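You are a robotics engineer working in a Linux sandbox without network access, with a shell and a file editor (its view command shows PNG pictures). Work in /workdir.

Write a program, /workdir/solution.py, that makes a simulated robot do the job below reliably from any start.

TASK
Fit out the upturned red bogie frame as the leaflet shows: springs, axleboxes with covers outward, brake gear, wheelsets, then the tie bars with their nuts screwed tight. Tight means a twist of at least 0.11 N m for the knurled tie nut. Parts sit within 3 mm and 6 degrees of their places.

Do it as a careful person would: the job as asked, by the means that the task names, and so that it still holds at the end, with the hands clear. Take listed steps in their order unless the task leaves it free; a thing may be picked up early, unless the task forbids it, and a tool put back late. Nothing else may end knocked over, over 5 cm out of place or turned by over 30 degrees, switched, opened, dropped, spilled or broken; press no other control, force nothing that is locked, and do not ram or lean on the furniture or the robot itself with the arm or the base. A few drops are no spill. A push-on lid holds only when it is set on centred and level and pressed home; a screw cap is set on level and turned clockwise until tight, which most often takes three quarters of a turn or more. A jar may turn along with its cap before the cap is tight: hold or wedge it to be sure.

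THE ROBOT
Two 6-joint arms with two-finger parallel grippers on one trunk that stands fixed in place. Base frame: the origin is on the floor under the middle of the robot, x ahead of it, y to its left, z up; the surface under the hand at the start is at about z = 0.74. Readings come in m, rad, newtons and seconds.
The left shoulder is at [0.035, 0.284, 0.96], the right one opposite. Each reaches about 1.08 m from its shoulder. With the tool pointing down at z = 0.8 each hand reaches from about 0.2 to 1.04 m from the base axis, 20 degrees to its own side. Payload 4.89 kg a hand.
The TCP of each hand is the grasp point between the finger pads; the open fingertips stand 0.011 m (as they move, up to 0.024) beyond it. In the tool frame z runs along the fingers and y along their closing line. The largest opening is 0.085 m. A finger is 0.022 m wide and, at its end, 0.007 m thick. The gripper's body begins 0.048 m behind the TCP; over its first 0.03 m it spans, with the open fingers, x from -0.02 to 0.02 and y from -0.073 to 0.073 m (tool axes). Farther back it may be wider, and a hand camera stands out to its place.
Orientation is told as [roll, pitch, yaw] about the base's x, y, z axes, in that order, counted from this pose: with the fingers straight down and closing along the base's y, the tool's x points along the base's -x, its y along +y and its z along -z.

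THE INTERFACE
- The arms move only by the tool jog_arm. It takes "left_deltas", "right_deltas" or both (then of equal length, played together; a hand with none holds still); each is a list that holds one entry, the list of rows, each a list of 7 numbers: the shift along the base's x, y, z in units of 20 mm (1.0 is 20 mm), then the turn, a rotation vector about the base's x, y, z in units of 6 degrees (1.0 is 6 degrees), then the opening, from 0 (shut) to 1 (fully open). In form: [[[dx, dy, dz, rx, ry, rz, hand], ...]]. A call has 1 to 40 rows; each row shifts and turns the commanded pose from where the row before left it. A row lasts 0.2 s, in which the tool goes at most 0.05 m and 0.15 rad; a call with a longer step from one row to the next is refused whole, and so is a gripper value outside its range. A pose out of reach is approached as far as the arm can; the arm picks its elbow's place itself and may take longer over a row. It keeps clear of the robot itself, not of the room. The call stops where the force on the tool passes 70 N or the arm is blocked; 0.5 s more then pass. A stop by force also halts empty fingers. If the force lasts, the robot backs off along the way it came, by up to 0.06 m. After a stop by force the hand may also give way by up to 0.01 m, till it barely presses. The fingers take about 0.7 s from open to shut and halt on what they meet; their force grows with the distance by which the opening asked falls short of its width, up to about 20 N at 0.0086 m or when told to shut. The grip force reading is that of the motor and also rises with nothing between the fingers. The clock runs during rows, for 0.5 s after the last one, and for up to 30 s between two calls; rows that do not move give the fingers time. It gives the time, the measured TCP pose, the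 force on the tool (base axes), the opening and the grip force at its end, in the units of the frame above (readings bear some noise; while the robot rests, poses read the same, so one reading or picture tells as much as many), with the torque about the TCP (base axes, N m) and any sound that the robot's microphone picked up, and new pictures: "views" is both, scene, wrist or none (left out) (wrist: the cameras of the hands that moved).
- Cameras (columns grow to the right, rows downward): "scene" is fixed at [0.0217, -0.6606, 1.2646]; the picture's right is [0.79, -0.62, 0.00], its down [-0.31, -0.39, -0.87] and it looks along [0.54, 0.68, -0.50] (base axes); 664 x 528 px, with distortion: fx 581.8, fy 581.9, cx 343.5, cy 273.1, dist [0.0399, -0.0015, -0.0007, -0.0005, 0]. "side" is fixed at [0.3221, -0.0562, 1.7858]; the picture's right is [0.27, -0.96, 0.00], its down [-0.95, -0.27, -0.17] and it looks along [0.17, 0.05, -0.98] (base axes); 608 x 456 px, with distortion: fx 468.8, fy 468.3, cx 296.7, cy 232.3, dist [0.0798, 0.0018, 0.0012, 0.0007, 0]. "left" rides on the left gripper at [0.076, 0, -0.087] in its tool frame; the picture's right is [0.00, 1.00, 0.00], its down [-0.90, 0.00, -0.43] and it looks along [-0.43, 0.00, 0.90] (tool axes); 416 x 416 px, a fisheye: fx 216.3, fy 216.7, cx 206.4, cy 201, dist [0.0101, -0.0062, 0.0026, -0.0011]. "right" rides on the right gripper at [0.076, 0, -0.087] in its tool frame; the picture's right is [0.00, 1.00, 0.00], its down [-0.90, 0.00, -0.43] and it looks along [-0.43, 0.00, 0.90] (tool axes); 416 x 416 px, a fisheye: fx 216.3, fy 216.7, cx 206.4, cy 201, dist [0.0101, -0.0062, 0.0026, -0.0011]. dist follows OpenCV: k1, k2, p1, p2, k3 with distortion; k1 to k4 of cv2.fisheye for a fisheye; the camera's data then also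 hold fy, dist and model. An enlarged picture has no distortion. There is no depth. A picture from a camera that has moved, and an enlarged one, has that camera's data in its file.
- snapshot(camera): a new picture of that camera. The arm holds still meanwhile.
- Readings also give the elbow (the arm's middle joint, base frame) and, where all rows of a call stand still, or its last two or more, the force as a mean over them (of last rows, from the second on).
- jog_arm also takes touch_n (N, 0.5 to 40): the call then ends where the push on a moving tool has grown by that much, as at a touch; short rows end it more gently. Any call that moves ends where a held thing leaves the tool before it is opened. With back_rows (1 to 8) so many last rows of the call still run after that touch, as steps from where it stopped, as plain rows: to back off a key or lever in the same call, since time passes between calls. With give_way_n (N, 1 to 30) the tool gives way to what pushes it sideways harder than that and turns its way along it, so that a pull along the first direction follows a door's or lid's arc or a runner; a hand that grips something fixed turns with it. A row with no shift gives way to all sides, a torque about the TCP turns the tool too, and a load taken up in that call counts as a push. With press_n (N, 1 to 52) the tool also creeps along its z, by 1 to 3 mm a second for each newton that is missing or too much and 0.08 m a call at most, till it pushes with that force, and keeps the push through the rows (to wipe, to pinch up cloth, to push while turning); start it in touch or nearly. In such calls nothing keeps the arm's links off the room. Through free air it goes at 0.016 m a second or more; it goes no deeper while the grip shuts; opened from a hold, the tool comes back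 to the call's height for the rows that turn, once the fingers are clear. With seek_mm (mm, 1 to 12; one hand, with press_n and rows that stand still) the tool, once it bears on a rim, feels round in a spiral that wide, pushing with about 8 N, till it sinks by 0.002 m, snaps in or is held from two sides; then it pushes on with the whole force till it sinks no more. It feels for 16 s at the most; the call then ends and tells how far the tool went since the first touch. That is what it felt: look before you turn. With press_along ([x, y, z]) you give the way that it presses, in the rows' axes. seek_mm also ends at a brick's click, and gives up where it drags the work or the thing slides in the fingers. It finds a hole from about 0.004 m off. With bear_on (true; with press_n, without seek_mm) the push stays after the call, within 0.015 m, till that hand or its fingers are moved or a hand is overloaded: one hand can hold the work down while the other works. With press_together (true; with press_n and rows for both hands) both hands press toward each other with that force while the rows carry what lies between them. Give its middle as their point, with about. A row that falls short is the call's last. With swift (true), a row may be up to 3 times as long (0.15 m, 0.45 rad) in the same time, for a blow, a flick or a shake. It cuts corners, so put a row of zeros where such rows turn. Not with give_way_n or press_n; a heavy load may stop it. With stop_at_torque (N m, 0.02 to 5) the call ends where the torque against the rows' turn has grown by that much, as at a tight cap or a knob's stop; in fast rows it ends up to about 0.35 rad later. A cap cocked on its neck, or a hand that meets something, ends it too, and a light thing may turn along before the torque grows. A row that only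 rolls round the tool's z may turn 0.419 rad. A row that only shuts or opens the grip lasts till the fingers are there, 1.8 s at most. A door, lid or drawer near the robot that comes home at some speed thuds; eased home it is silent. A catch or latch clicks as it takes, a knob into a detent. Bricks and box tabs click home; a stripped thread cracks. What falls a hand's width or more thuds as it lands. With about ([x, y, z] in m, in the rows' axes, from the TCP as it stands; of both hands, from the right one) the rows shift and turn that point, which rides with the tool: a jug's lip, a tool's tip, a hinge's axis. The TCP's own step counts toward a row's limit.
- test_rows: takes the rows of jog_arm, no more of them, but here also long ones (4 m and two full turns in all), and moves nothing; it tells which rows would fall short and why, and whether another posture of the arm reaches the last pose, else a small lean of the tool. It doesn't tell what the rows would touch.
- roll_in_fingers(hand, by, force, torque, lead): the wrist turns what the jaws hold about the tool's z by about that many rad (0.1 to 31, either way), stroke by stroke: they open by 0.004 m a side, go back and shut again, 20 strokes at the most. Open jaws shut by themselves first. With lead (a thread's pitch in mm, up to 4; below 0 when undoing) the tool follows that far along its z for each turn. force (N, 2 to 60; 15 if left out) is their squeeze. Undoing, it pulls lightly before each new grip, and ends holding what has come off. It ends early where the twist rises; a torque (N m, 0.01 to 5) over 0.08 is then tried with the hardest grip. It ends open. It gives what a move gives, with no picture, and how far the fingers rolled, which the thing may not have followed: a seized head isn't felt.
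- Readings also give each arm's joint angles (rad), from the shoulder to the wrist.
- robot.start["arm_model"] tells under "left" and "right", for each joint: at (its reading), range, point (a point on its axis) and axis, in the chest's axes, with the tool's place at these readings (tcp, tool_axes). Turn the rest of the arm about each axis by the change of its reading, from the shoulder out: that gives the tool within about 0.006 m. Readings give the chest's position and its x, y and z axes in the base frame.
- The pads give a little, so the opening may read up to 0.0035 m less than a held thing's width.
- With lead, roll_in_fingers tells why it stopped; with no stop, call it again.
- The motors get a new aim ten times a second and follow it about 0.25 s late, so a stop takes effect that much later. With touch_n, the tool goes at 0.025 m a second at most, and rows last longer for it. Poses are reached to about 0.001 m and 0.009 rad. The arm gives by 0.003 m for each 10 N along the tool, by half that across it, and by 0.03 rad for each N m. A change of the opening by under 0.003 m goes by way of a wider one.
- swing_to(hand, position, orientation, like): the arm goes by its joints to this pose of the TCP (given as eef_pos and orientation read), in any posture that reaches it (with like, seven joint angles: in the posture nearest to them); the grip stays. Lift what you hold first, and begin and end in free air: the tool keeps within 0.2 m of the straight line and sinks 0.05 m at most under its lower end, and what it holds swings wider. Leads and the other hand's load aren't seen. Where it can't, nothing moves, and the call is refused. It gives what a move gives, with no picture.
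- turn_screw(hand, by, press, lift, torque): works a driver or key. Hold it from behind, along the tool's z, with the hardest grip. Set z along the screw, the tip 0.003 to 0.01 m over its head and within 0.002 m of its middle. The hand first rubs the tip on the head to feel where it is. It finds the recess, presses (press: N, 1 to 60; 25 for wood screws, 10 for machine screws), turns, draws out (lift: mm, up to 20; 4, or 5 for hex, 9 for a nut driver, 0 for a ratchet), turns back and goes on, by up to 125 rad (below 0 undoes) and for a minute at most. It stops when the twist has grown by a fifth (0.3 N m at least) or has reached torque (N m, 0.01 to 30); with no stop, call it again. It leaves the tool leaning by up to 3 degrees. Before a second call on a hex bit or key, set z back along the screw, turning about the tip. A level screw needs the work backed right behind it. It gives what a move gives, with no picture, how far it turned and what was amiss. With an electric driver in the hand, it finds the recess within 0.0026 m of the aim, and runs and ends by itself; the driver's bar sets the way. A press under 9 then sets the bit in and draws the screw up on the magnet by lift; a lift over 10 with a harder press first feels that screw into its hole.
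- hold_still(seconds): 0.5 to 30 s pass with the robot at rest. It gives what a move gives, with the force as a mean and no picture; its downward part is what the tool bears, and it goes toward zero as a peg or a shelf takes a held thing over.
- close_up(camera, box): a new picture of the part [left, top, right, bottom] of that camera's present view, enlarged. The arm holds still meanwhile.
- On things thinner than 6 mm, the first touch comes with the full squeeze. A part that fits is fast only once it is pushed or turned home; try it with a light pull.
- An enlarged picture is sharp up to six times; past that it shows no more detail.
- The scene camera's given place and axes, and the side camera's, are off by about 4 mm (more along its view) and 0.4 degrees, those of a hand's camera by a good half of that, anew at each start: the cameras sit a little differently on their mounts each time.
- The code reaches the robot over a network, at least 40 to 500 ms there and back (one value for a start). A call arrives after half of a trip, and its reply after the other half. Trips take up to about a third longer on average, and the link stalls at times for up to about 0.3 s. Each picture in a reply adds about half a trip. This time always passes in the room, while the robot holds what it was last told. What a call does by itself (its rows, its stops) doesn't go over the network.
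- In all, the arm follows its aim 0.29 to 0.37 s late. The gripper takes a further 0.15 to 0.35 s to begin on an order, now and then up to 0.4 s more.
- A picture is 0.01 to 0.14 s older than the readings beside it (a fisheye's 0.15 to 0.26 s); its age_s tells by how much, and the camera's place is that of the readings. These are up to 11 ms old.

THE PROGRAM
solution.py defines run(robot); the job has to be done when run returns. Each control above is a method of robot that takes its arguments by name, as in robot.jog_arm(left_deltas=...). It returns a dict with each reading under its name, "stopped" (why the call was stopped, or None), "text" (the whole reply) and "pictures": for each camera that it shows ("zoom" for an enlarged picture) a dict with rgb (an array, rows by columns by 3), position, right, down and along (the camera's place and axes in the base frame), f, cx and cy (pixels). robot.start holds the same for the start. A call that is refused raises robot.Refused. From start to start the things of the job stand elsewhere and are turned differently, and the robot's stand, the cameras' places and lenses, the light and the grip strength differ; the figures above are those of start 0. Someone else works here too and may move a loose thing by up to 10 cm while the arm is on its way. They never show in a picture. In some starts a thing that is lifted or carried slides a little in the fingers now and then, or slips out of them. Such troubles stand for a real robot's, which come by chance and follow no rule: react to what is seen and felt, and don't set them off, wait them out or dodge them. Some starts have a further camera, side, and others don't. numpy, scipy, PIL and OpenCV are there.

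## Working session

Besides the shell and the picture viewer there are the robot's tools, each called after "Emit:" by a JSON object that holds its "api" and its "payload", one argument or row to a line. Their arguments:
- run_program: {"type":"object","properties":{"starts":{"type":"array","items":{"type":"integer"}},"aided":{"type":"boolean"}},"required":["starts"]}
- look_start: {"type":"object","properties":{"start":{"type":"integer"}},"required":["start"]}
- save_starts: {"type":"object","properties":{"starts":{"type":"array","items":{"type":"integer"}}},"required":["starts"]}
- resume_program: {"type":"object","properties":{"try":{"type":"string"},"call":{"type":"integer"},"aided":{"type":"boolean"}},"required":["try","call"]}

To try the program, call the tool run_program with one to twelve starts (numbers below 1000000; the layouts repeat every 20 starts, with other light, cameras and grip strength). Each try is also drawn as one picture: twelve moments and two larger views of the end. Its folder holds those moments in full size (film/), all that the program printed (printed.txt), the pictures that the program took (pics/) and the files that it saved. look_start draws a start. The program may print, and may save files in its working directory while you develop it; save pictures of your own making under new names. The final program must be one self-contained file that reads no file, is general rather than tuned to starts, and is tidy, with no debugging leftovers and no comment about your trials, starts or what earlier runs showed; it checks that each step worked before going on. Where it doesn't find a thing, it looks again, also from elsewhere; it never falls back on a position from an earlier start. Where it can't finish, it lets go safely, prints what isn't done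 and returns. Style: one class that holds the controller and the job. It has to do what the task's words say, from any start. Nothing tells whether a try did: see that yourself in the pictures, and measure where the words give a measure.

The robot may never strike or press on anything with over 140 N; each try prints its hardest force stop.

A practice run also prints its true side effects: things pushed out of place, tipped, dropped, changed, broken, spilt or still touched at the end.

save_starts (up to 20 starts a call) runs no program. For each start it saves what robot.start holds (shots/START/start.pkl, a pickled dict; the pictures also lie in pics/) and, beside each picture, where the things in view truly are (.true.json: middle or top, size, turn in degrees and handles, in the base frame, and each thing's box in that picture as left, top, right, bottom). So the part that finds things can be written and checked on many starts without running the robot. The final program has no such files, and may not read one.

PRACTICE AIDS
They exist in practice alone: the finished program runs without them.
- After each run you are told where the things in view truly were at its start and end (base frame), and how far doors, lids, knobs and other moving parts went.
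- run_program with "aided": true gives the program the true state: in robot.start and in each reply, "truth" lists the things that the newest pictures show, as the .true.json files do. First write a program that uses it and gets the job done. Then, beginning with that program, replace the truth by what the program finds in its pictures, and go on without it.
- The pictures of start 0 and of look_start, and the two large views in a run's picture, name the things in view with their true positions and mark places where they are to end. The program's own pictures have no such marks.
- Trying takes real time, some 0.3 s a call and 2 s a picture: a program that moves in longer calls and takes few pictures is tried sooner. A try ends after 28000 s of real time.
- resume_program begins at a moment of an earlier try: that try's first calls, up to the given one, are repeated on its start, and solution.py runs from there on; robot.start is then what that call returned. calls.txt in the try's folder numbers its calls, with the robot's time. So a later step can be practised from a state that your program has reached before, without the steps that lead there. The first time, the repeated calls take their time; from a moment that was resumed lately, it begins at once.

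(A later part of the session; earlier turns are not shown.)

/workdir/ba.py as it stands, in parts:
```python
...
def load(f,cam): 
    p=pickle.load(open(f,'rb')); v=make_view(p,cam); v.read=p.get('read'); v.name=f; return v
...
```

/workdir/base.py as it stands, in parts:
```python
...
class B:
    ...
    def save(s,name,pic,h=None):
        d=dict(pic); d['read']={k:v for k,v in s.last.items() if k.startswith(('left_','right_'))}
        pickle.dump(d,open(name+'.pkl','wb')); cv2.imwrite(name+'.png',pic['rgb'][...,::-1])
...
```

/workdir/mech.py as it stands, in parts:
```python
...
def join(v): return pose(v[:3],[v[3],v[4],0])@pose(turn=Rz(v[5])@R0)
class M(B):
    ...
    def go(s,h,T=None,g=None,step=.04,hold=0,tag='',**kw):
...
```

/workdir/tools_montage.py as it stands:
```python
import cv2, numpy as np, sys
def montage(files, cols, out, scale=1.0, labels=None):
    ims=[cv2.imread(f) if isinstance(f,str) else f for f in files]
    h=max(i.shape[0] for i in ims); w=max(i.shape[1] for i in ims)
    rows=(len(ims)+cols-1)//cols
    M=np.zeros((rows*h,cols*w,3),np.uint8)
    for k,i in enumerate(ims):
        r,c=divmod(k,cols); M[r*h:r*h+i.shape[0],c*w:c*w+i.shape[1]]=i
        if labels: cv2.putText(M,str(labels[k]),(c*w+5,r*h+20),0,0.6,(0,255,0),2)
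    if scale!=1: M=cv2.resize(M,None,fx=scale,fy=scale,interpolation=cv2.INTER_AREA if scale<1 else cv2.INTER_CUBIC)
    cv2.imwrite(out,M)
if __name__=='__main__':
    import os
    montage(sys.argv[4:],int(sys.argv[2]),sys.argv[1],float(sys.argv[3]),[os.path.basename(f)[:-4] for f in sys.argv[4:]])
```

View /workdir/tmp/a.png

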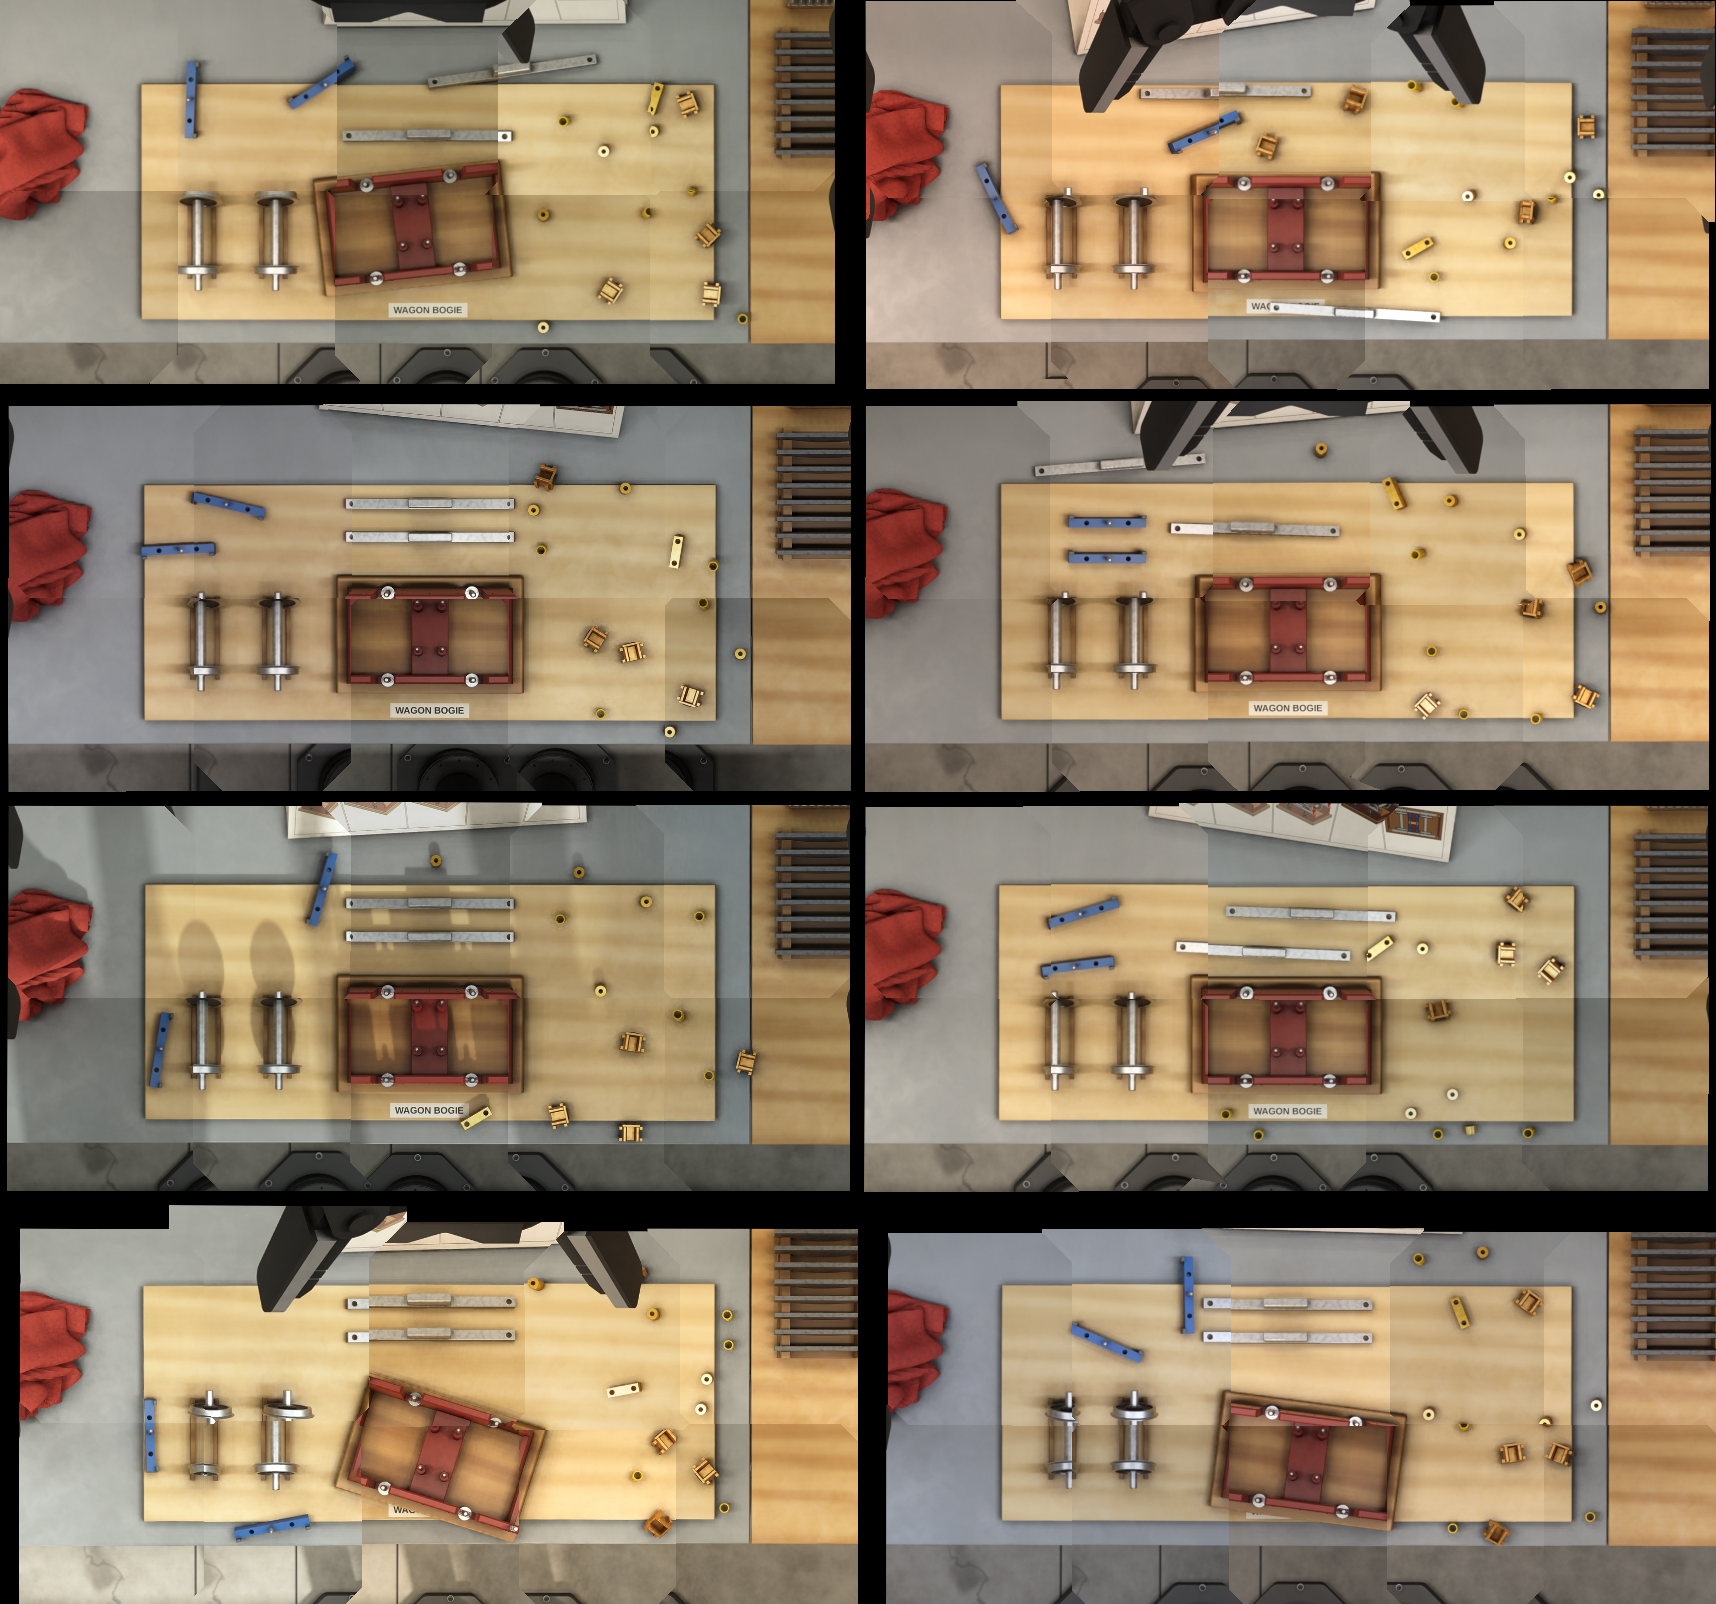

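```bash
cd /workdir
cat > solution.py <<'E'
import sys; sys.path.insert(0,'/workdir')
from mech import *
def run(robot):
    m=M(robot); h='right'; m.go('left',join(np.array([.5,.45,1.,0,0,0])))
    m.go(h,join(np.array([.5,-.05,.9,0,0,1.4])),hold=2); out=[]; cmd=np.zeros(6)
    def step(rows,**kw):
        nonlocal cmd
        r=robot.jog_arm(right_deltas=[[[*map(float,d[:3]/20),*map(float,d[3:]/6),1] for d in rows]],**kw); cmd=cmd+np.sum(rows,0)
        out.append([*cmd,*r['right_eef_pos'],*r['right_orientation'],*r['right_joint angles'],r['time_s']])
    E=np.eye(6); step([E[0]*0])
    for a in (0,1,2):
        for s in (1,-1):
            for i in range(20): step([E[a]*s*.4])
    rng=np.random.default_rng(0)
    for i in range(15):
        d=np.r_[rng.normal(size=3)*8,0,0,0]; step([d]); step([-d]); step([d*0])
    np.save('steps.npy',out)
E
```

```text
(no output)
```

Emit:
{"api": "run_program", "payload": {
  "starts": [3,6,1],
  "aided": true
}}

```text
start 3: the program ran to its end; ended at 166 s after 168 calls; force stops 0; side effects: none; picture: runs/008_start3/film.png
truly, at the start (base frame, m): bogie frame middle [0.455, 0.1, 0.791], turned -90.0 degrees; yellow coil spring middle [0.346, -0.138, 0.758], turned 66.0 degrees; bronze axlebox middle [0.429, -0.181, 0.759], turned 103.0 degrees; yellow coil spring middle [0.496, -0.284, 0.758], turned 131.0 degrees; bronze axlebox middle [0.674, -0.064, 0.756], turned -20.0 degrees; yellow coil spring middle [0.554, -0.298, 0.758], turned 26.0 degrees; bronze axlebox middle [0.448, -0.131, 0.759], turned 148.0 degrees; yellow coil spring middle [0.575, -0.058, 0.758], turned -34.0 degrees; bronze axlebox middle [0.37, -0.267, 0.759], turned -108.0 degrees; wheelset middle [0.45, 0.414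, 0.78], turned -90.0 degrees; tie bar middle [0.592, 0.1, 0.757], turned -90.0 degrees; blue brake beam middle [0.573, 0.453, 0.761], turned -177.0 degrees; wheelset middle [0.45, 0.314, 0.78], turned -90.0 degrees; tie bar middle [0.638, 0.1, 0.757], turned -90.0 degrees; blue brake beam middle [0.635, 0.383, 0.761], turned 167.0 degrees; brass brake link middle [0.572, -0.247, 0.754], turned 171.0 degrees
truly, at the end (base frame, m): bogie frame middle [0.455, 0.1, 0.791], turned -90.0 degrees; yellow coil spring middle [0.346, -0.138, 0.758], turned 66.0 degrees; bronze axlebox middle [0.429, -0.181, 0.759], turned 103.0 degrees; yellow coil spring middle [0.496, -0.284, 0.758], turned 131.0 degrees; bronze axlebox middle [0.674, -0.064, 0.756], turned -20.0 degrees; yellow coil spring middle [0.554, -0.298, 0.758], turned 26.0 degrees; bronze axlebox middle [0.448, -0.131, 0.759], turned 148.0 degrees; yellow coil spring middle [0.575, -0.058, 0.758], turned -34.0 degrees; bronze axlebox middle [0.37, -0.267, 0.759], turned -108.0 degrees; wheelset middle [0.45, 0.414, 0.78], turned -90.0 degrees; tie bar middle [0.592, 0.1, 0.757], turned -90.0 degrees; blue brake beam middle [0.573, 0.453, 0.761], turned -177.0 degrees; wheelset middle [0.45, 0.314, 0.78], turned -90.0 degrees; tie bar middle [0.638, 0.1, 0.757], turned -90.0 degrees; blue brake beam middle [0.635, 0.383, 0.761], turned 167.0 degrees; brass brake link middle [0.572, -0.247, 0.754], turned 171.0 degrees
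l 2.0  [501.6 451.  997.7] e [ 1.6  1.  -2.3] F [-0.2, -0.1, 0.3] [0.02, -0.05, 0.03] gap 0.0851 0.1 
r 5.1  [499.2 -47.6 900.3] e [-0.8  2.4  0.3] F [-0.2, 0.5, -0.4] [-0.02, 0.01, 0.01] gap 0.0852 0.0

start 6: the program ran to its end; ended at 157 s after 168 calls; force stops 0; side effects: none; picture: runs/008_start6/film.png
truly, at the start (base frame, m): bogie frame middle [0.555, -0.05, 0.791], turned -90.0 degrees; yellow coil spring middle [0.418, -0.26, 0.749], turned -157.0 degrees; bronze axlebox middle [0.745, -0.37, 0.759], turned -129.0 degrees; yellow coil spring middle [0.446, 0.034, 0.758], turned -87.0 degrees; bronze axlebox middle [0.648, -0.419, 0.759], turned 139.0 degrees; yellow coil spring middle [0.416, -0.009, 0.749], turned -128.0 degrees; bronze axlebox middle [0.671, -0.353, 0.759], turned 178.0 degrees; yellow coil spring middle [0.42, -0.388, 0.749], turned 116.0 degrees; bronze axlebox middle [0.588, -0.26, 0.759], turned -77.0 degrees; wheelset middle [0.55, 0.264, 0.78], turned -90.0 degrees; tie bar middle [0.673, -0.017, 0.757], turned -93.0 degrees; blue brake beam middle [0.65, 0.24, 0.761], turned -173.0 degrees; wheelset middle [0.55, 0.164, 0.78], turned -90.0 degrees; tie bar middle [0.726, -0.082, 0.757], turned 88.0 degrees; blue brake beam middle [0.725, 0.233, 0.761], turned 17.0 degrees; brass brake link middle [0.678, -0.178, 0.754], turned -54.0 degrees
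truly, at the end (base frame, m): bogie frame middle [0.555, -0.05, 0.791], turned -90.0 degrees; yellow coil spring middle [0.418, -0.26, 0.749], turned -157.0 degrees; bronze axlebox middle [0.745, -0.37, 0.759], turned -129.0 degrees; yellow coil spring middle [0.446, 0.034, 0.758], turned -87.0 degrees; bronze axlebox middle [0.648, -0.419, 0.759], turned 139.0 degrees; yellow coil spring middle [0.416, -0.009, 0.749], turned -128.0 degrees; bronze axlebox middle [0.671, -0.353, 0.759], turned 178.0 degrees; yellow coil spring middle [0.42, -0.388, 0.749], turned 116.0 degrees; bronze axlebox middle [0.588, -0.26, 0.759], turned -77.0 degrees; wheelset middle [0.55, 0.264, 0.78], turned -90.0 degrees; tie bar middle [0.673, -0.017, 0.757], turned -93.0 degrees; blue brake beam middle [0.65, 0.24, 0.761], turned -173.0 degrees; wheelset middle [0.55, 0.164, 0.78], turned -90.0 degrees; tie bar middle [0.726, -0.082, 0.757], turned 88.0 degrees; blue brake beam middle [0.725, 0.233, 0.761], turned 17.0 degrees; brass brake link middle [0.678, -0.178, 0.754], turned -54.0 degrees
l 2.9  [ 499.7  451.9 1000. ] e [-0.3  1.9  0. ] F [-0.6, -0.3, 0.0] [-0.02, -0.01, 0.0] gap 0.0852 0.1 
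r 6.2  [499.6 -50.3 901.3] e [-0.4 -0.3  1.3] F [0.7, 0.6, -0.1] [0.0, -0.03, 0.02] gap 0.0852 0.0

start 1: the program ran to its end; ended at 188 s after 168 calls; force stops 0; side effects: none; picture: runs/008_start1/film.png
truly, at the start (base frame, m): bogie frame middle [0.563, 0.121, 0.791], turned -84.0 degrees; yellow coil spring middle [0.583, -0.205, 0.758], turned -23.0 degrees; bronze axlebox middle [0.552, -0.293, 0.759], turned -45.0 degrees; yellow coil spring middle [0.713, -0.093, 0.758], turned -105.0 degrees; bronze axlebox middle [0.738, -0.265, 0.759], turned 20.0 degrees; yellow coil spring middle [0.437, -0.34, 0.749], turned 127.0 degrees; bronze axlebox middle [0.475, -0.153, 0.759], turned -33.0 degrees; yellow coil spring middle [0.615, -0.27, 0.758], turned 132.0 degrees; bronze axlebox middle [0.472, -0.297, 0.759], turned -6.0 degrees; wheelset middle [0.55, 0.414, 0.78], turned -90.0 degrees; tie bar middle [0.692, 0.1, 0.757], turned -90.0 degrees; blue brake beam middle [0.764, 0.249, 0.761], turned 33.0 degrees; wheelset middle [0.55, 0.314, 0.78], turned -90.0 degrees; tie bar middle [0.783, -0.017, 0.754], turned 99.0 degrees; blue brake beam middle [0.742, 0.427, 0.761], turned -92.0 degrees; brass brake link middle [0.745, -0.219, 0.754], turned 162.0 degrees
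truly, at the end (base frame, m): bogie frame middle [0.563, 0.121, 0.791], turned -84.0 degrees; yellow coil spring middle [0.583, -0.205, 0.758], turned -23.0 degrees; bronze axlebox middle [0.552, -0.293, 0.759], turned -45.0 degrees; yellow coil spring middle [0.713, -0.093, 0.758], turned -105.0 degrees; bronze axlebox middle [0.738, -0.265, 0.759], turned 20.0 degrees; yellow coil spring middle [0.437, -0.34, 0.749], turned 127.0 degrees; bronze axlebox middle [0.475, -0.153, 0.759], turned -33.0 degrees; yellow coil spring middle [0.615, -0.27, 0.758], turned 132.0 degrees; bronze axlebox middle [0.472, -0.297, 0.759], turned -6.0 degrees; wheelset middle [0.55, 0.414, 0.78], turned -90.0 degrees; tie bar middle [0.692, 0.1, 0.757], turned -90.0 degrees; blue brake beam middle [0.764, 0.249, 0.761], turned 33.0 degrees; wheelset middle [0.55, 0.314, 0.78], turned -90.0 degrees; tie bar middle [0.783, -0.017, 0.754], turned 99.0 degrees; blue brake beam middle [0.742, 0.427, 0.761], turned -92.0 degrees; brass brake link middle [0.745, -0.219, 0.754], turned 162.0 degrees
l 2.4  [ 499.1  449.7 1000.3] e [-0.9 -0.3  0.3] F [-0.3, 0.4, 0.3] [0.0, 0.01, 0.03] gap 0.0853 0.0 
r 5.9  [498.9 -50.3 900.1] e [-1.1 -0.3  0.1] F [-0.1, 0.9, 0.1] [0.01, -0.01, 0.02] gap 0.0852 0.1
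```

```bash
cd /workdir && python3 -c "import matplotlib" ; cat > plot.py <<'E'
import numpy as np,cv2
def plot(Ys,w=560,h=220,title='',grid=1):
    im=np.full((h,w,3),255,np.uint8); lo,hi=np.min(Ys),np.max(Ys); lo-=.05*(hi-lo); hi+=.05*(hi-lo)
    f=lambda y:h-1-(y-lo)/(hi-lo)*(h-1)
    for g in np.arange(np.ceil(lo/grid)*grid,hi,grid): cv2.line(im,(0,int(f(g))),(w,int(f(g))),(220,220,220)); cv2.putText(im,'%g'%g,(0,int(f(g))),0,.35,(0,0,0))
    for y,c in zip(Ys,[(0,0,220),(0,160,0),(220,0,0),(0,160,200),(200,0,200),(0,0,0),(200,200,0)]):
        cv2.polylines(im,[np.c_[np.linspace(20,w-1,len(y)),f(np.array(y))].astype(np.int32)],False,c,1,cv2.LINE_AA)
    cv2.putText(im,title,(40,12),0,.45,(0,0,0)); return im
E
python3 -c "
from plot import *
from tools_montage import montage
ims=[]
for s in (3,6,1):
    d=np.load(f'runs/008_start{s}/steps.npy'); e=(d[:,6:9]-[.5,-.05,.9])*1e3-d[:,:3]
    ims+=[plot(e.T,title=f'{s} err xyz'),plot(((d[:,9:12]-[0,0,1.4])*1e3).T,title='rot mrad',grid=4),plot(((d[:121,12:19]-d[0,12:19])*1e3).T,title='joints',grid=4)]
montage(ims,3,'tmp/a.png')
"
```

```text
Traceback (most recent call last):
  File "<string>", line 1, in <module>
    import matplotlib
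ModuleNotFoundError: No module named 'matplotlib'
```

View /workdir/tmp/a.png

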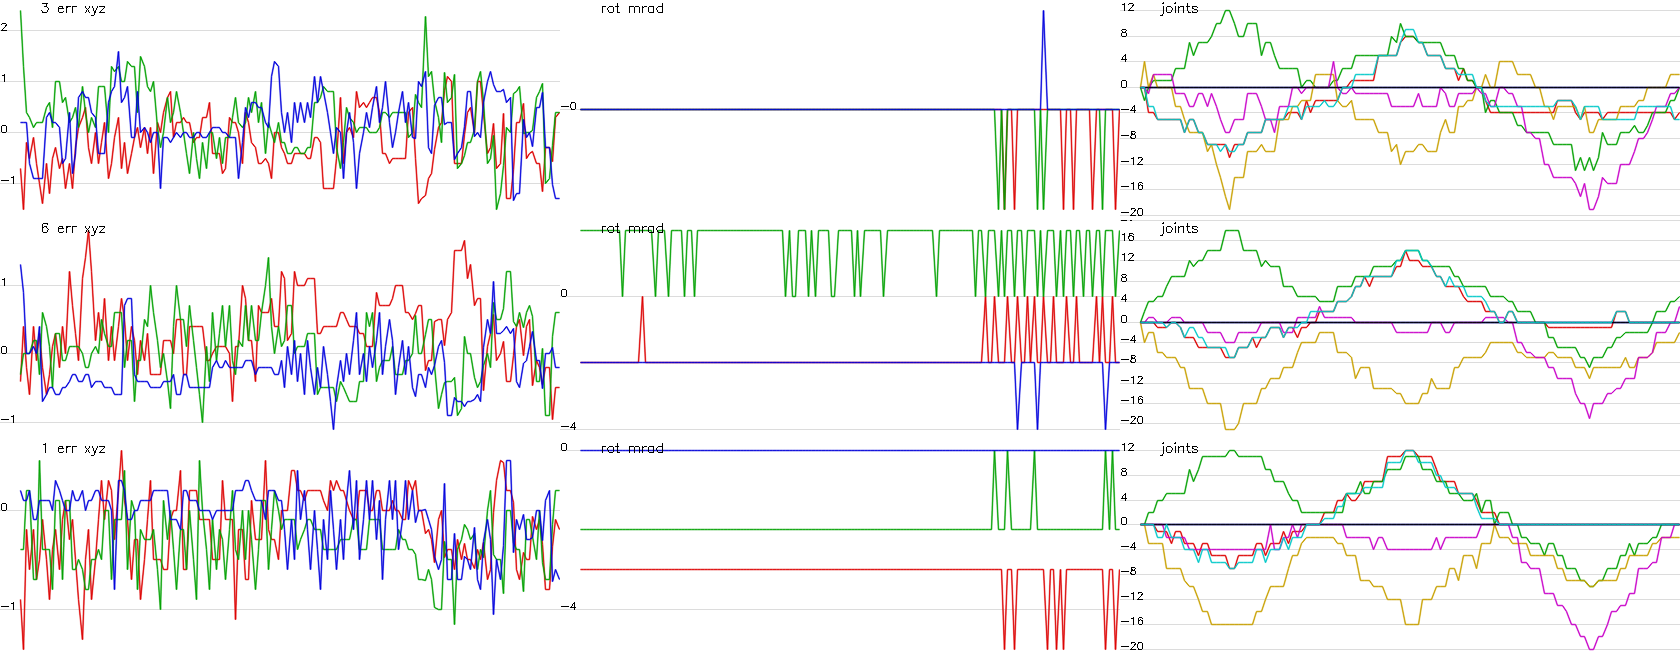

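```bash
cd /workdir
ls runs/004_start0 | grep png | tr '\n' ' '; ls runs/006_start0 | grep 'nut.*png' | tr '\n' ' '; python3 tools_montage.py tmp/a.png 4 1 runs/003_start0/spring{0,1,2}.png runs/003_start0/nut1.png runs/007_start3/spring0_c.png runs/007_start3/axlebox0_c.png runs/006_start0/nut0_c.png runs/007_start3/link0_c.png runs/007_start3/{beam0,wheel0,tiebar0}_c.png runs/007_start3/axlebox0_d.png
```

```text
cal0.png cal1.png cal10.png cal11.png cal12.png cal13.png cal14.png cal15.png cal2.png cal3.png cal4.png cal5.png cal6.png cal7.png cal8.png cal9.png film.png fing0.16.png fing0.3.png fing0.45.png fing0.7.png fing0.png fing1.png fings0.16.png fings0.3.png fings0.45.png fings0.7.png fings0.png fings1.png fingz0.16.png fingz0.3.png fingz0.45.png fingz0.7.png fingz0.png fingz1.png nut0_a.png nut0_b.png nut0_c.png nut0_d.png nut1_a.png nut1_b.png nut1_c.png nut1_d.png nut2_a.png nut2_b.png nut2_c.png nut2_d.png nut3_a.png nut3_b.png nut3_c.png nut3_d.png 
```

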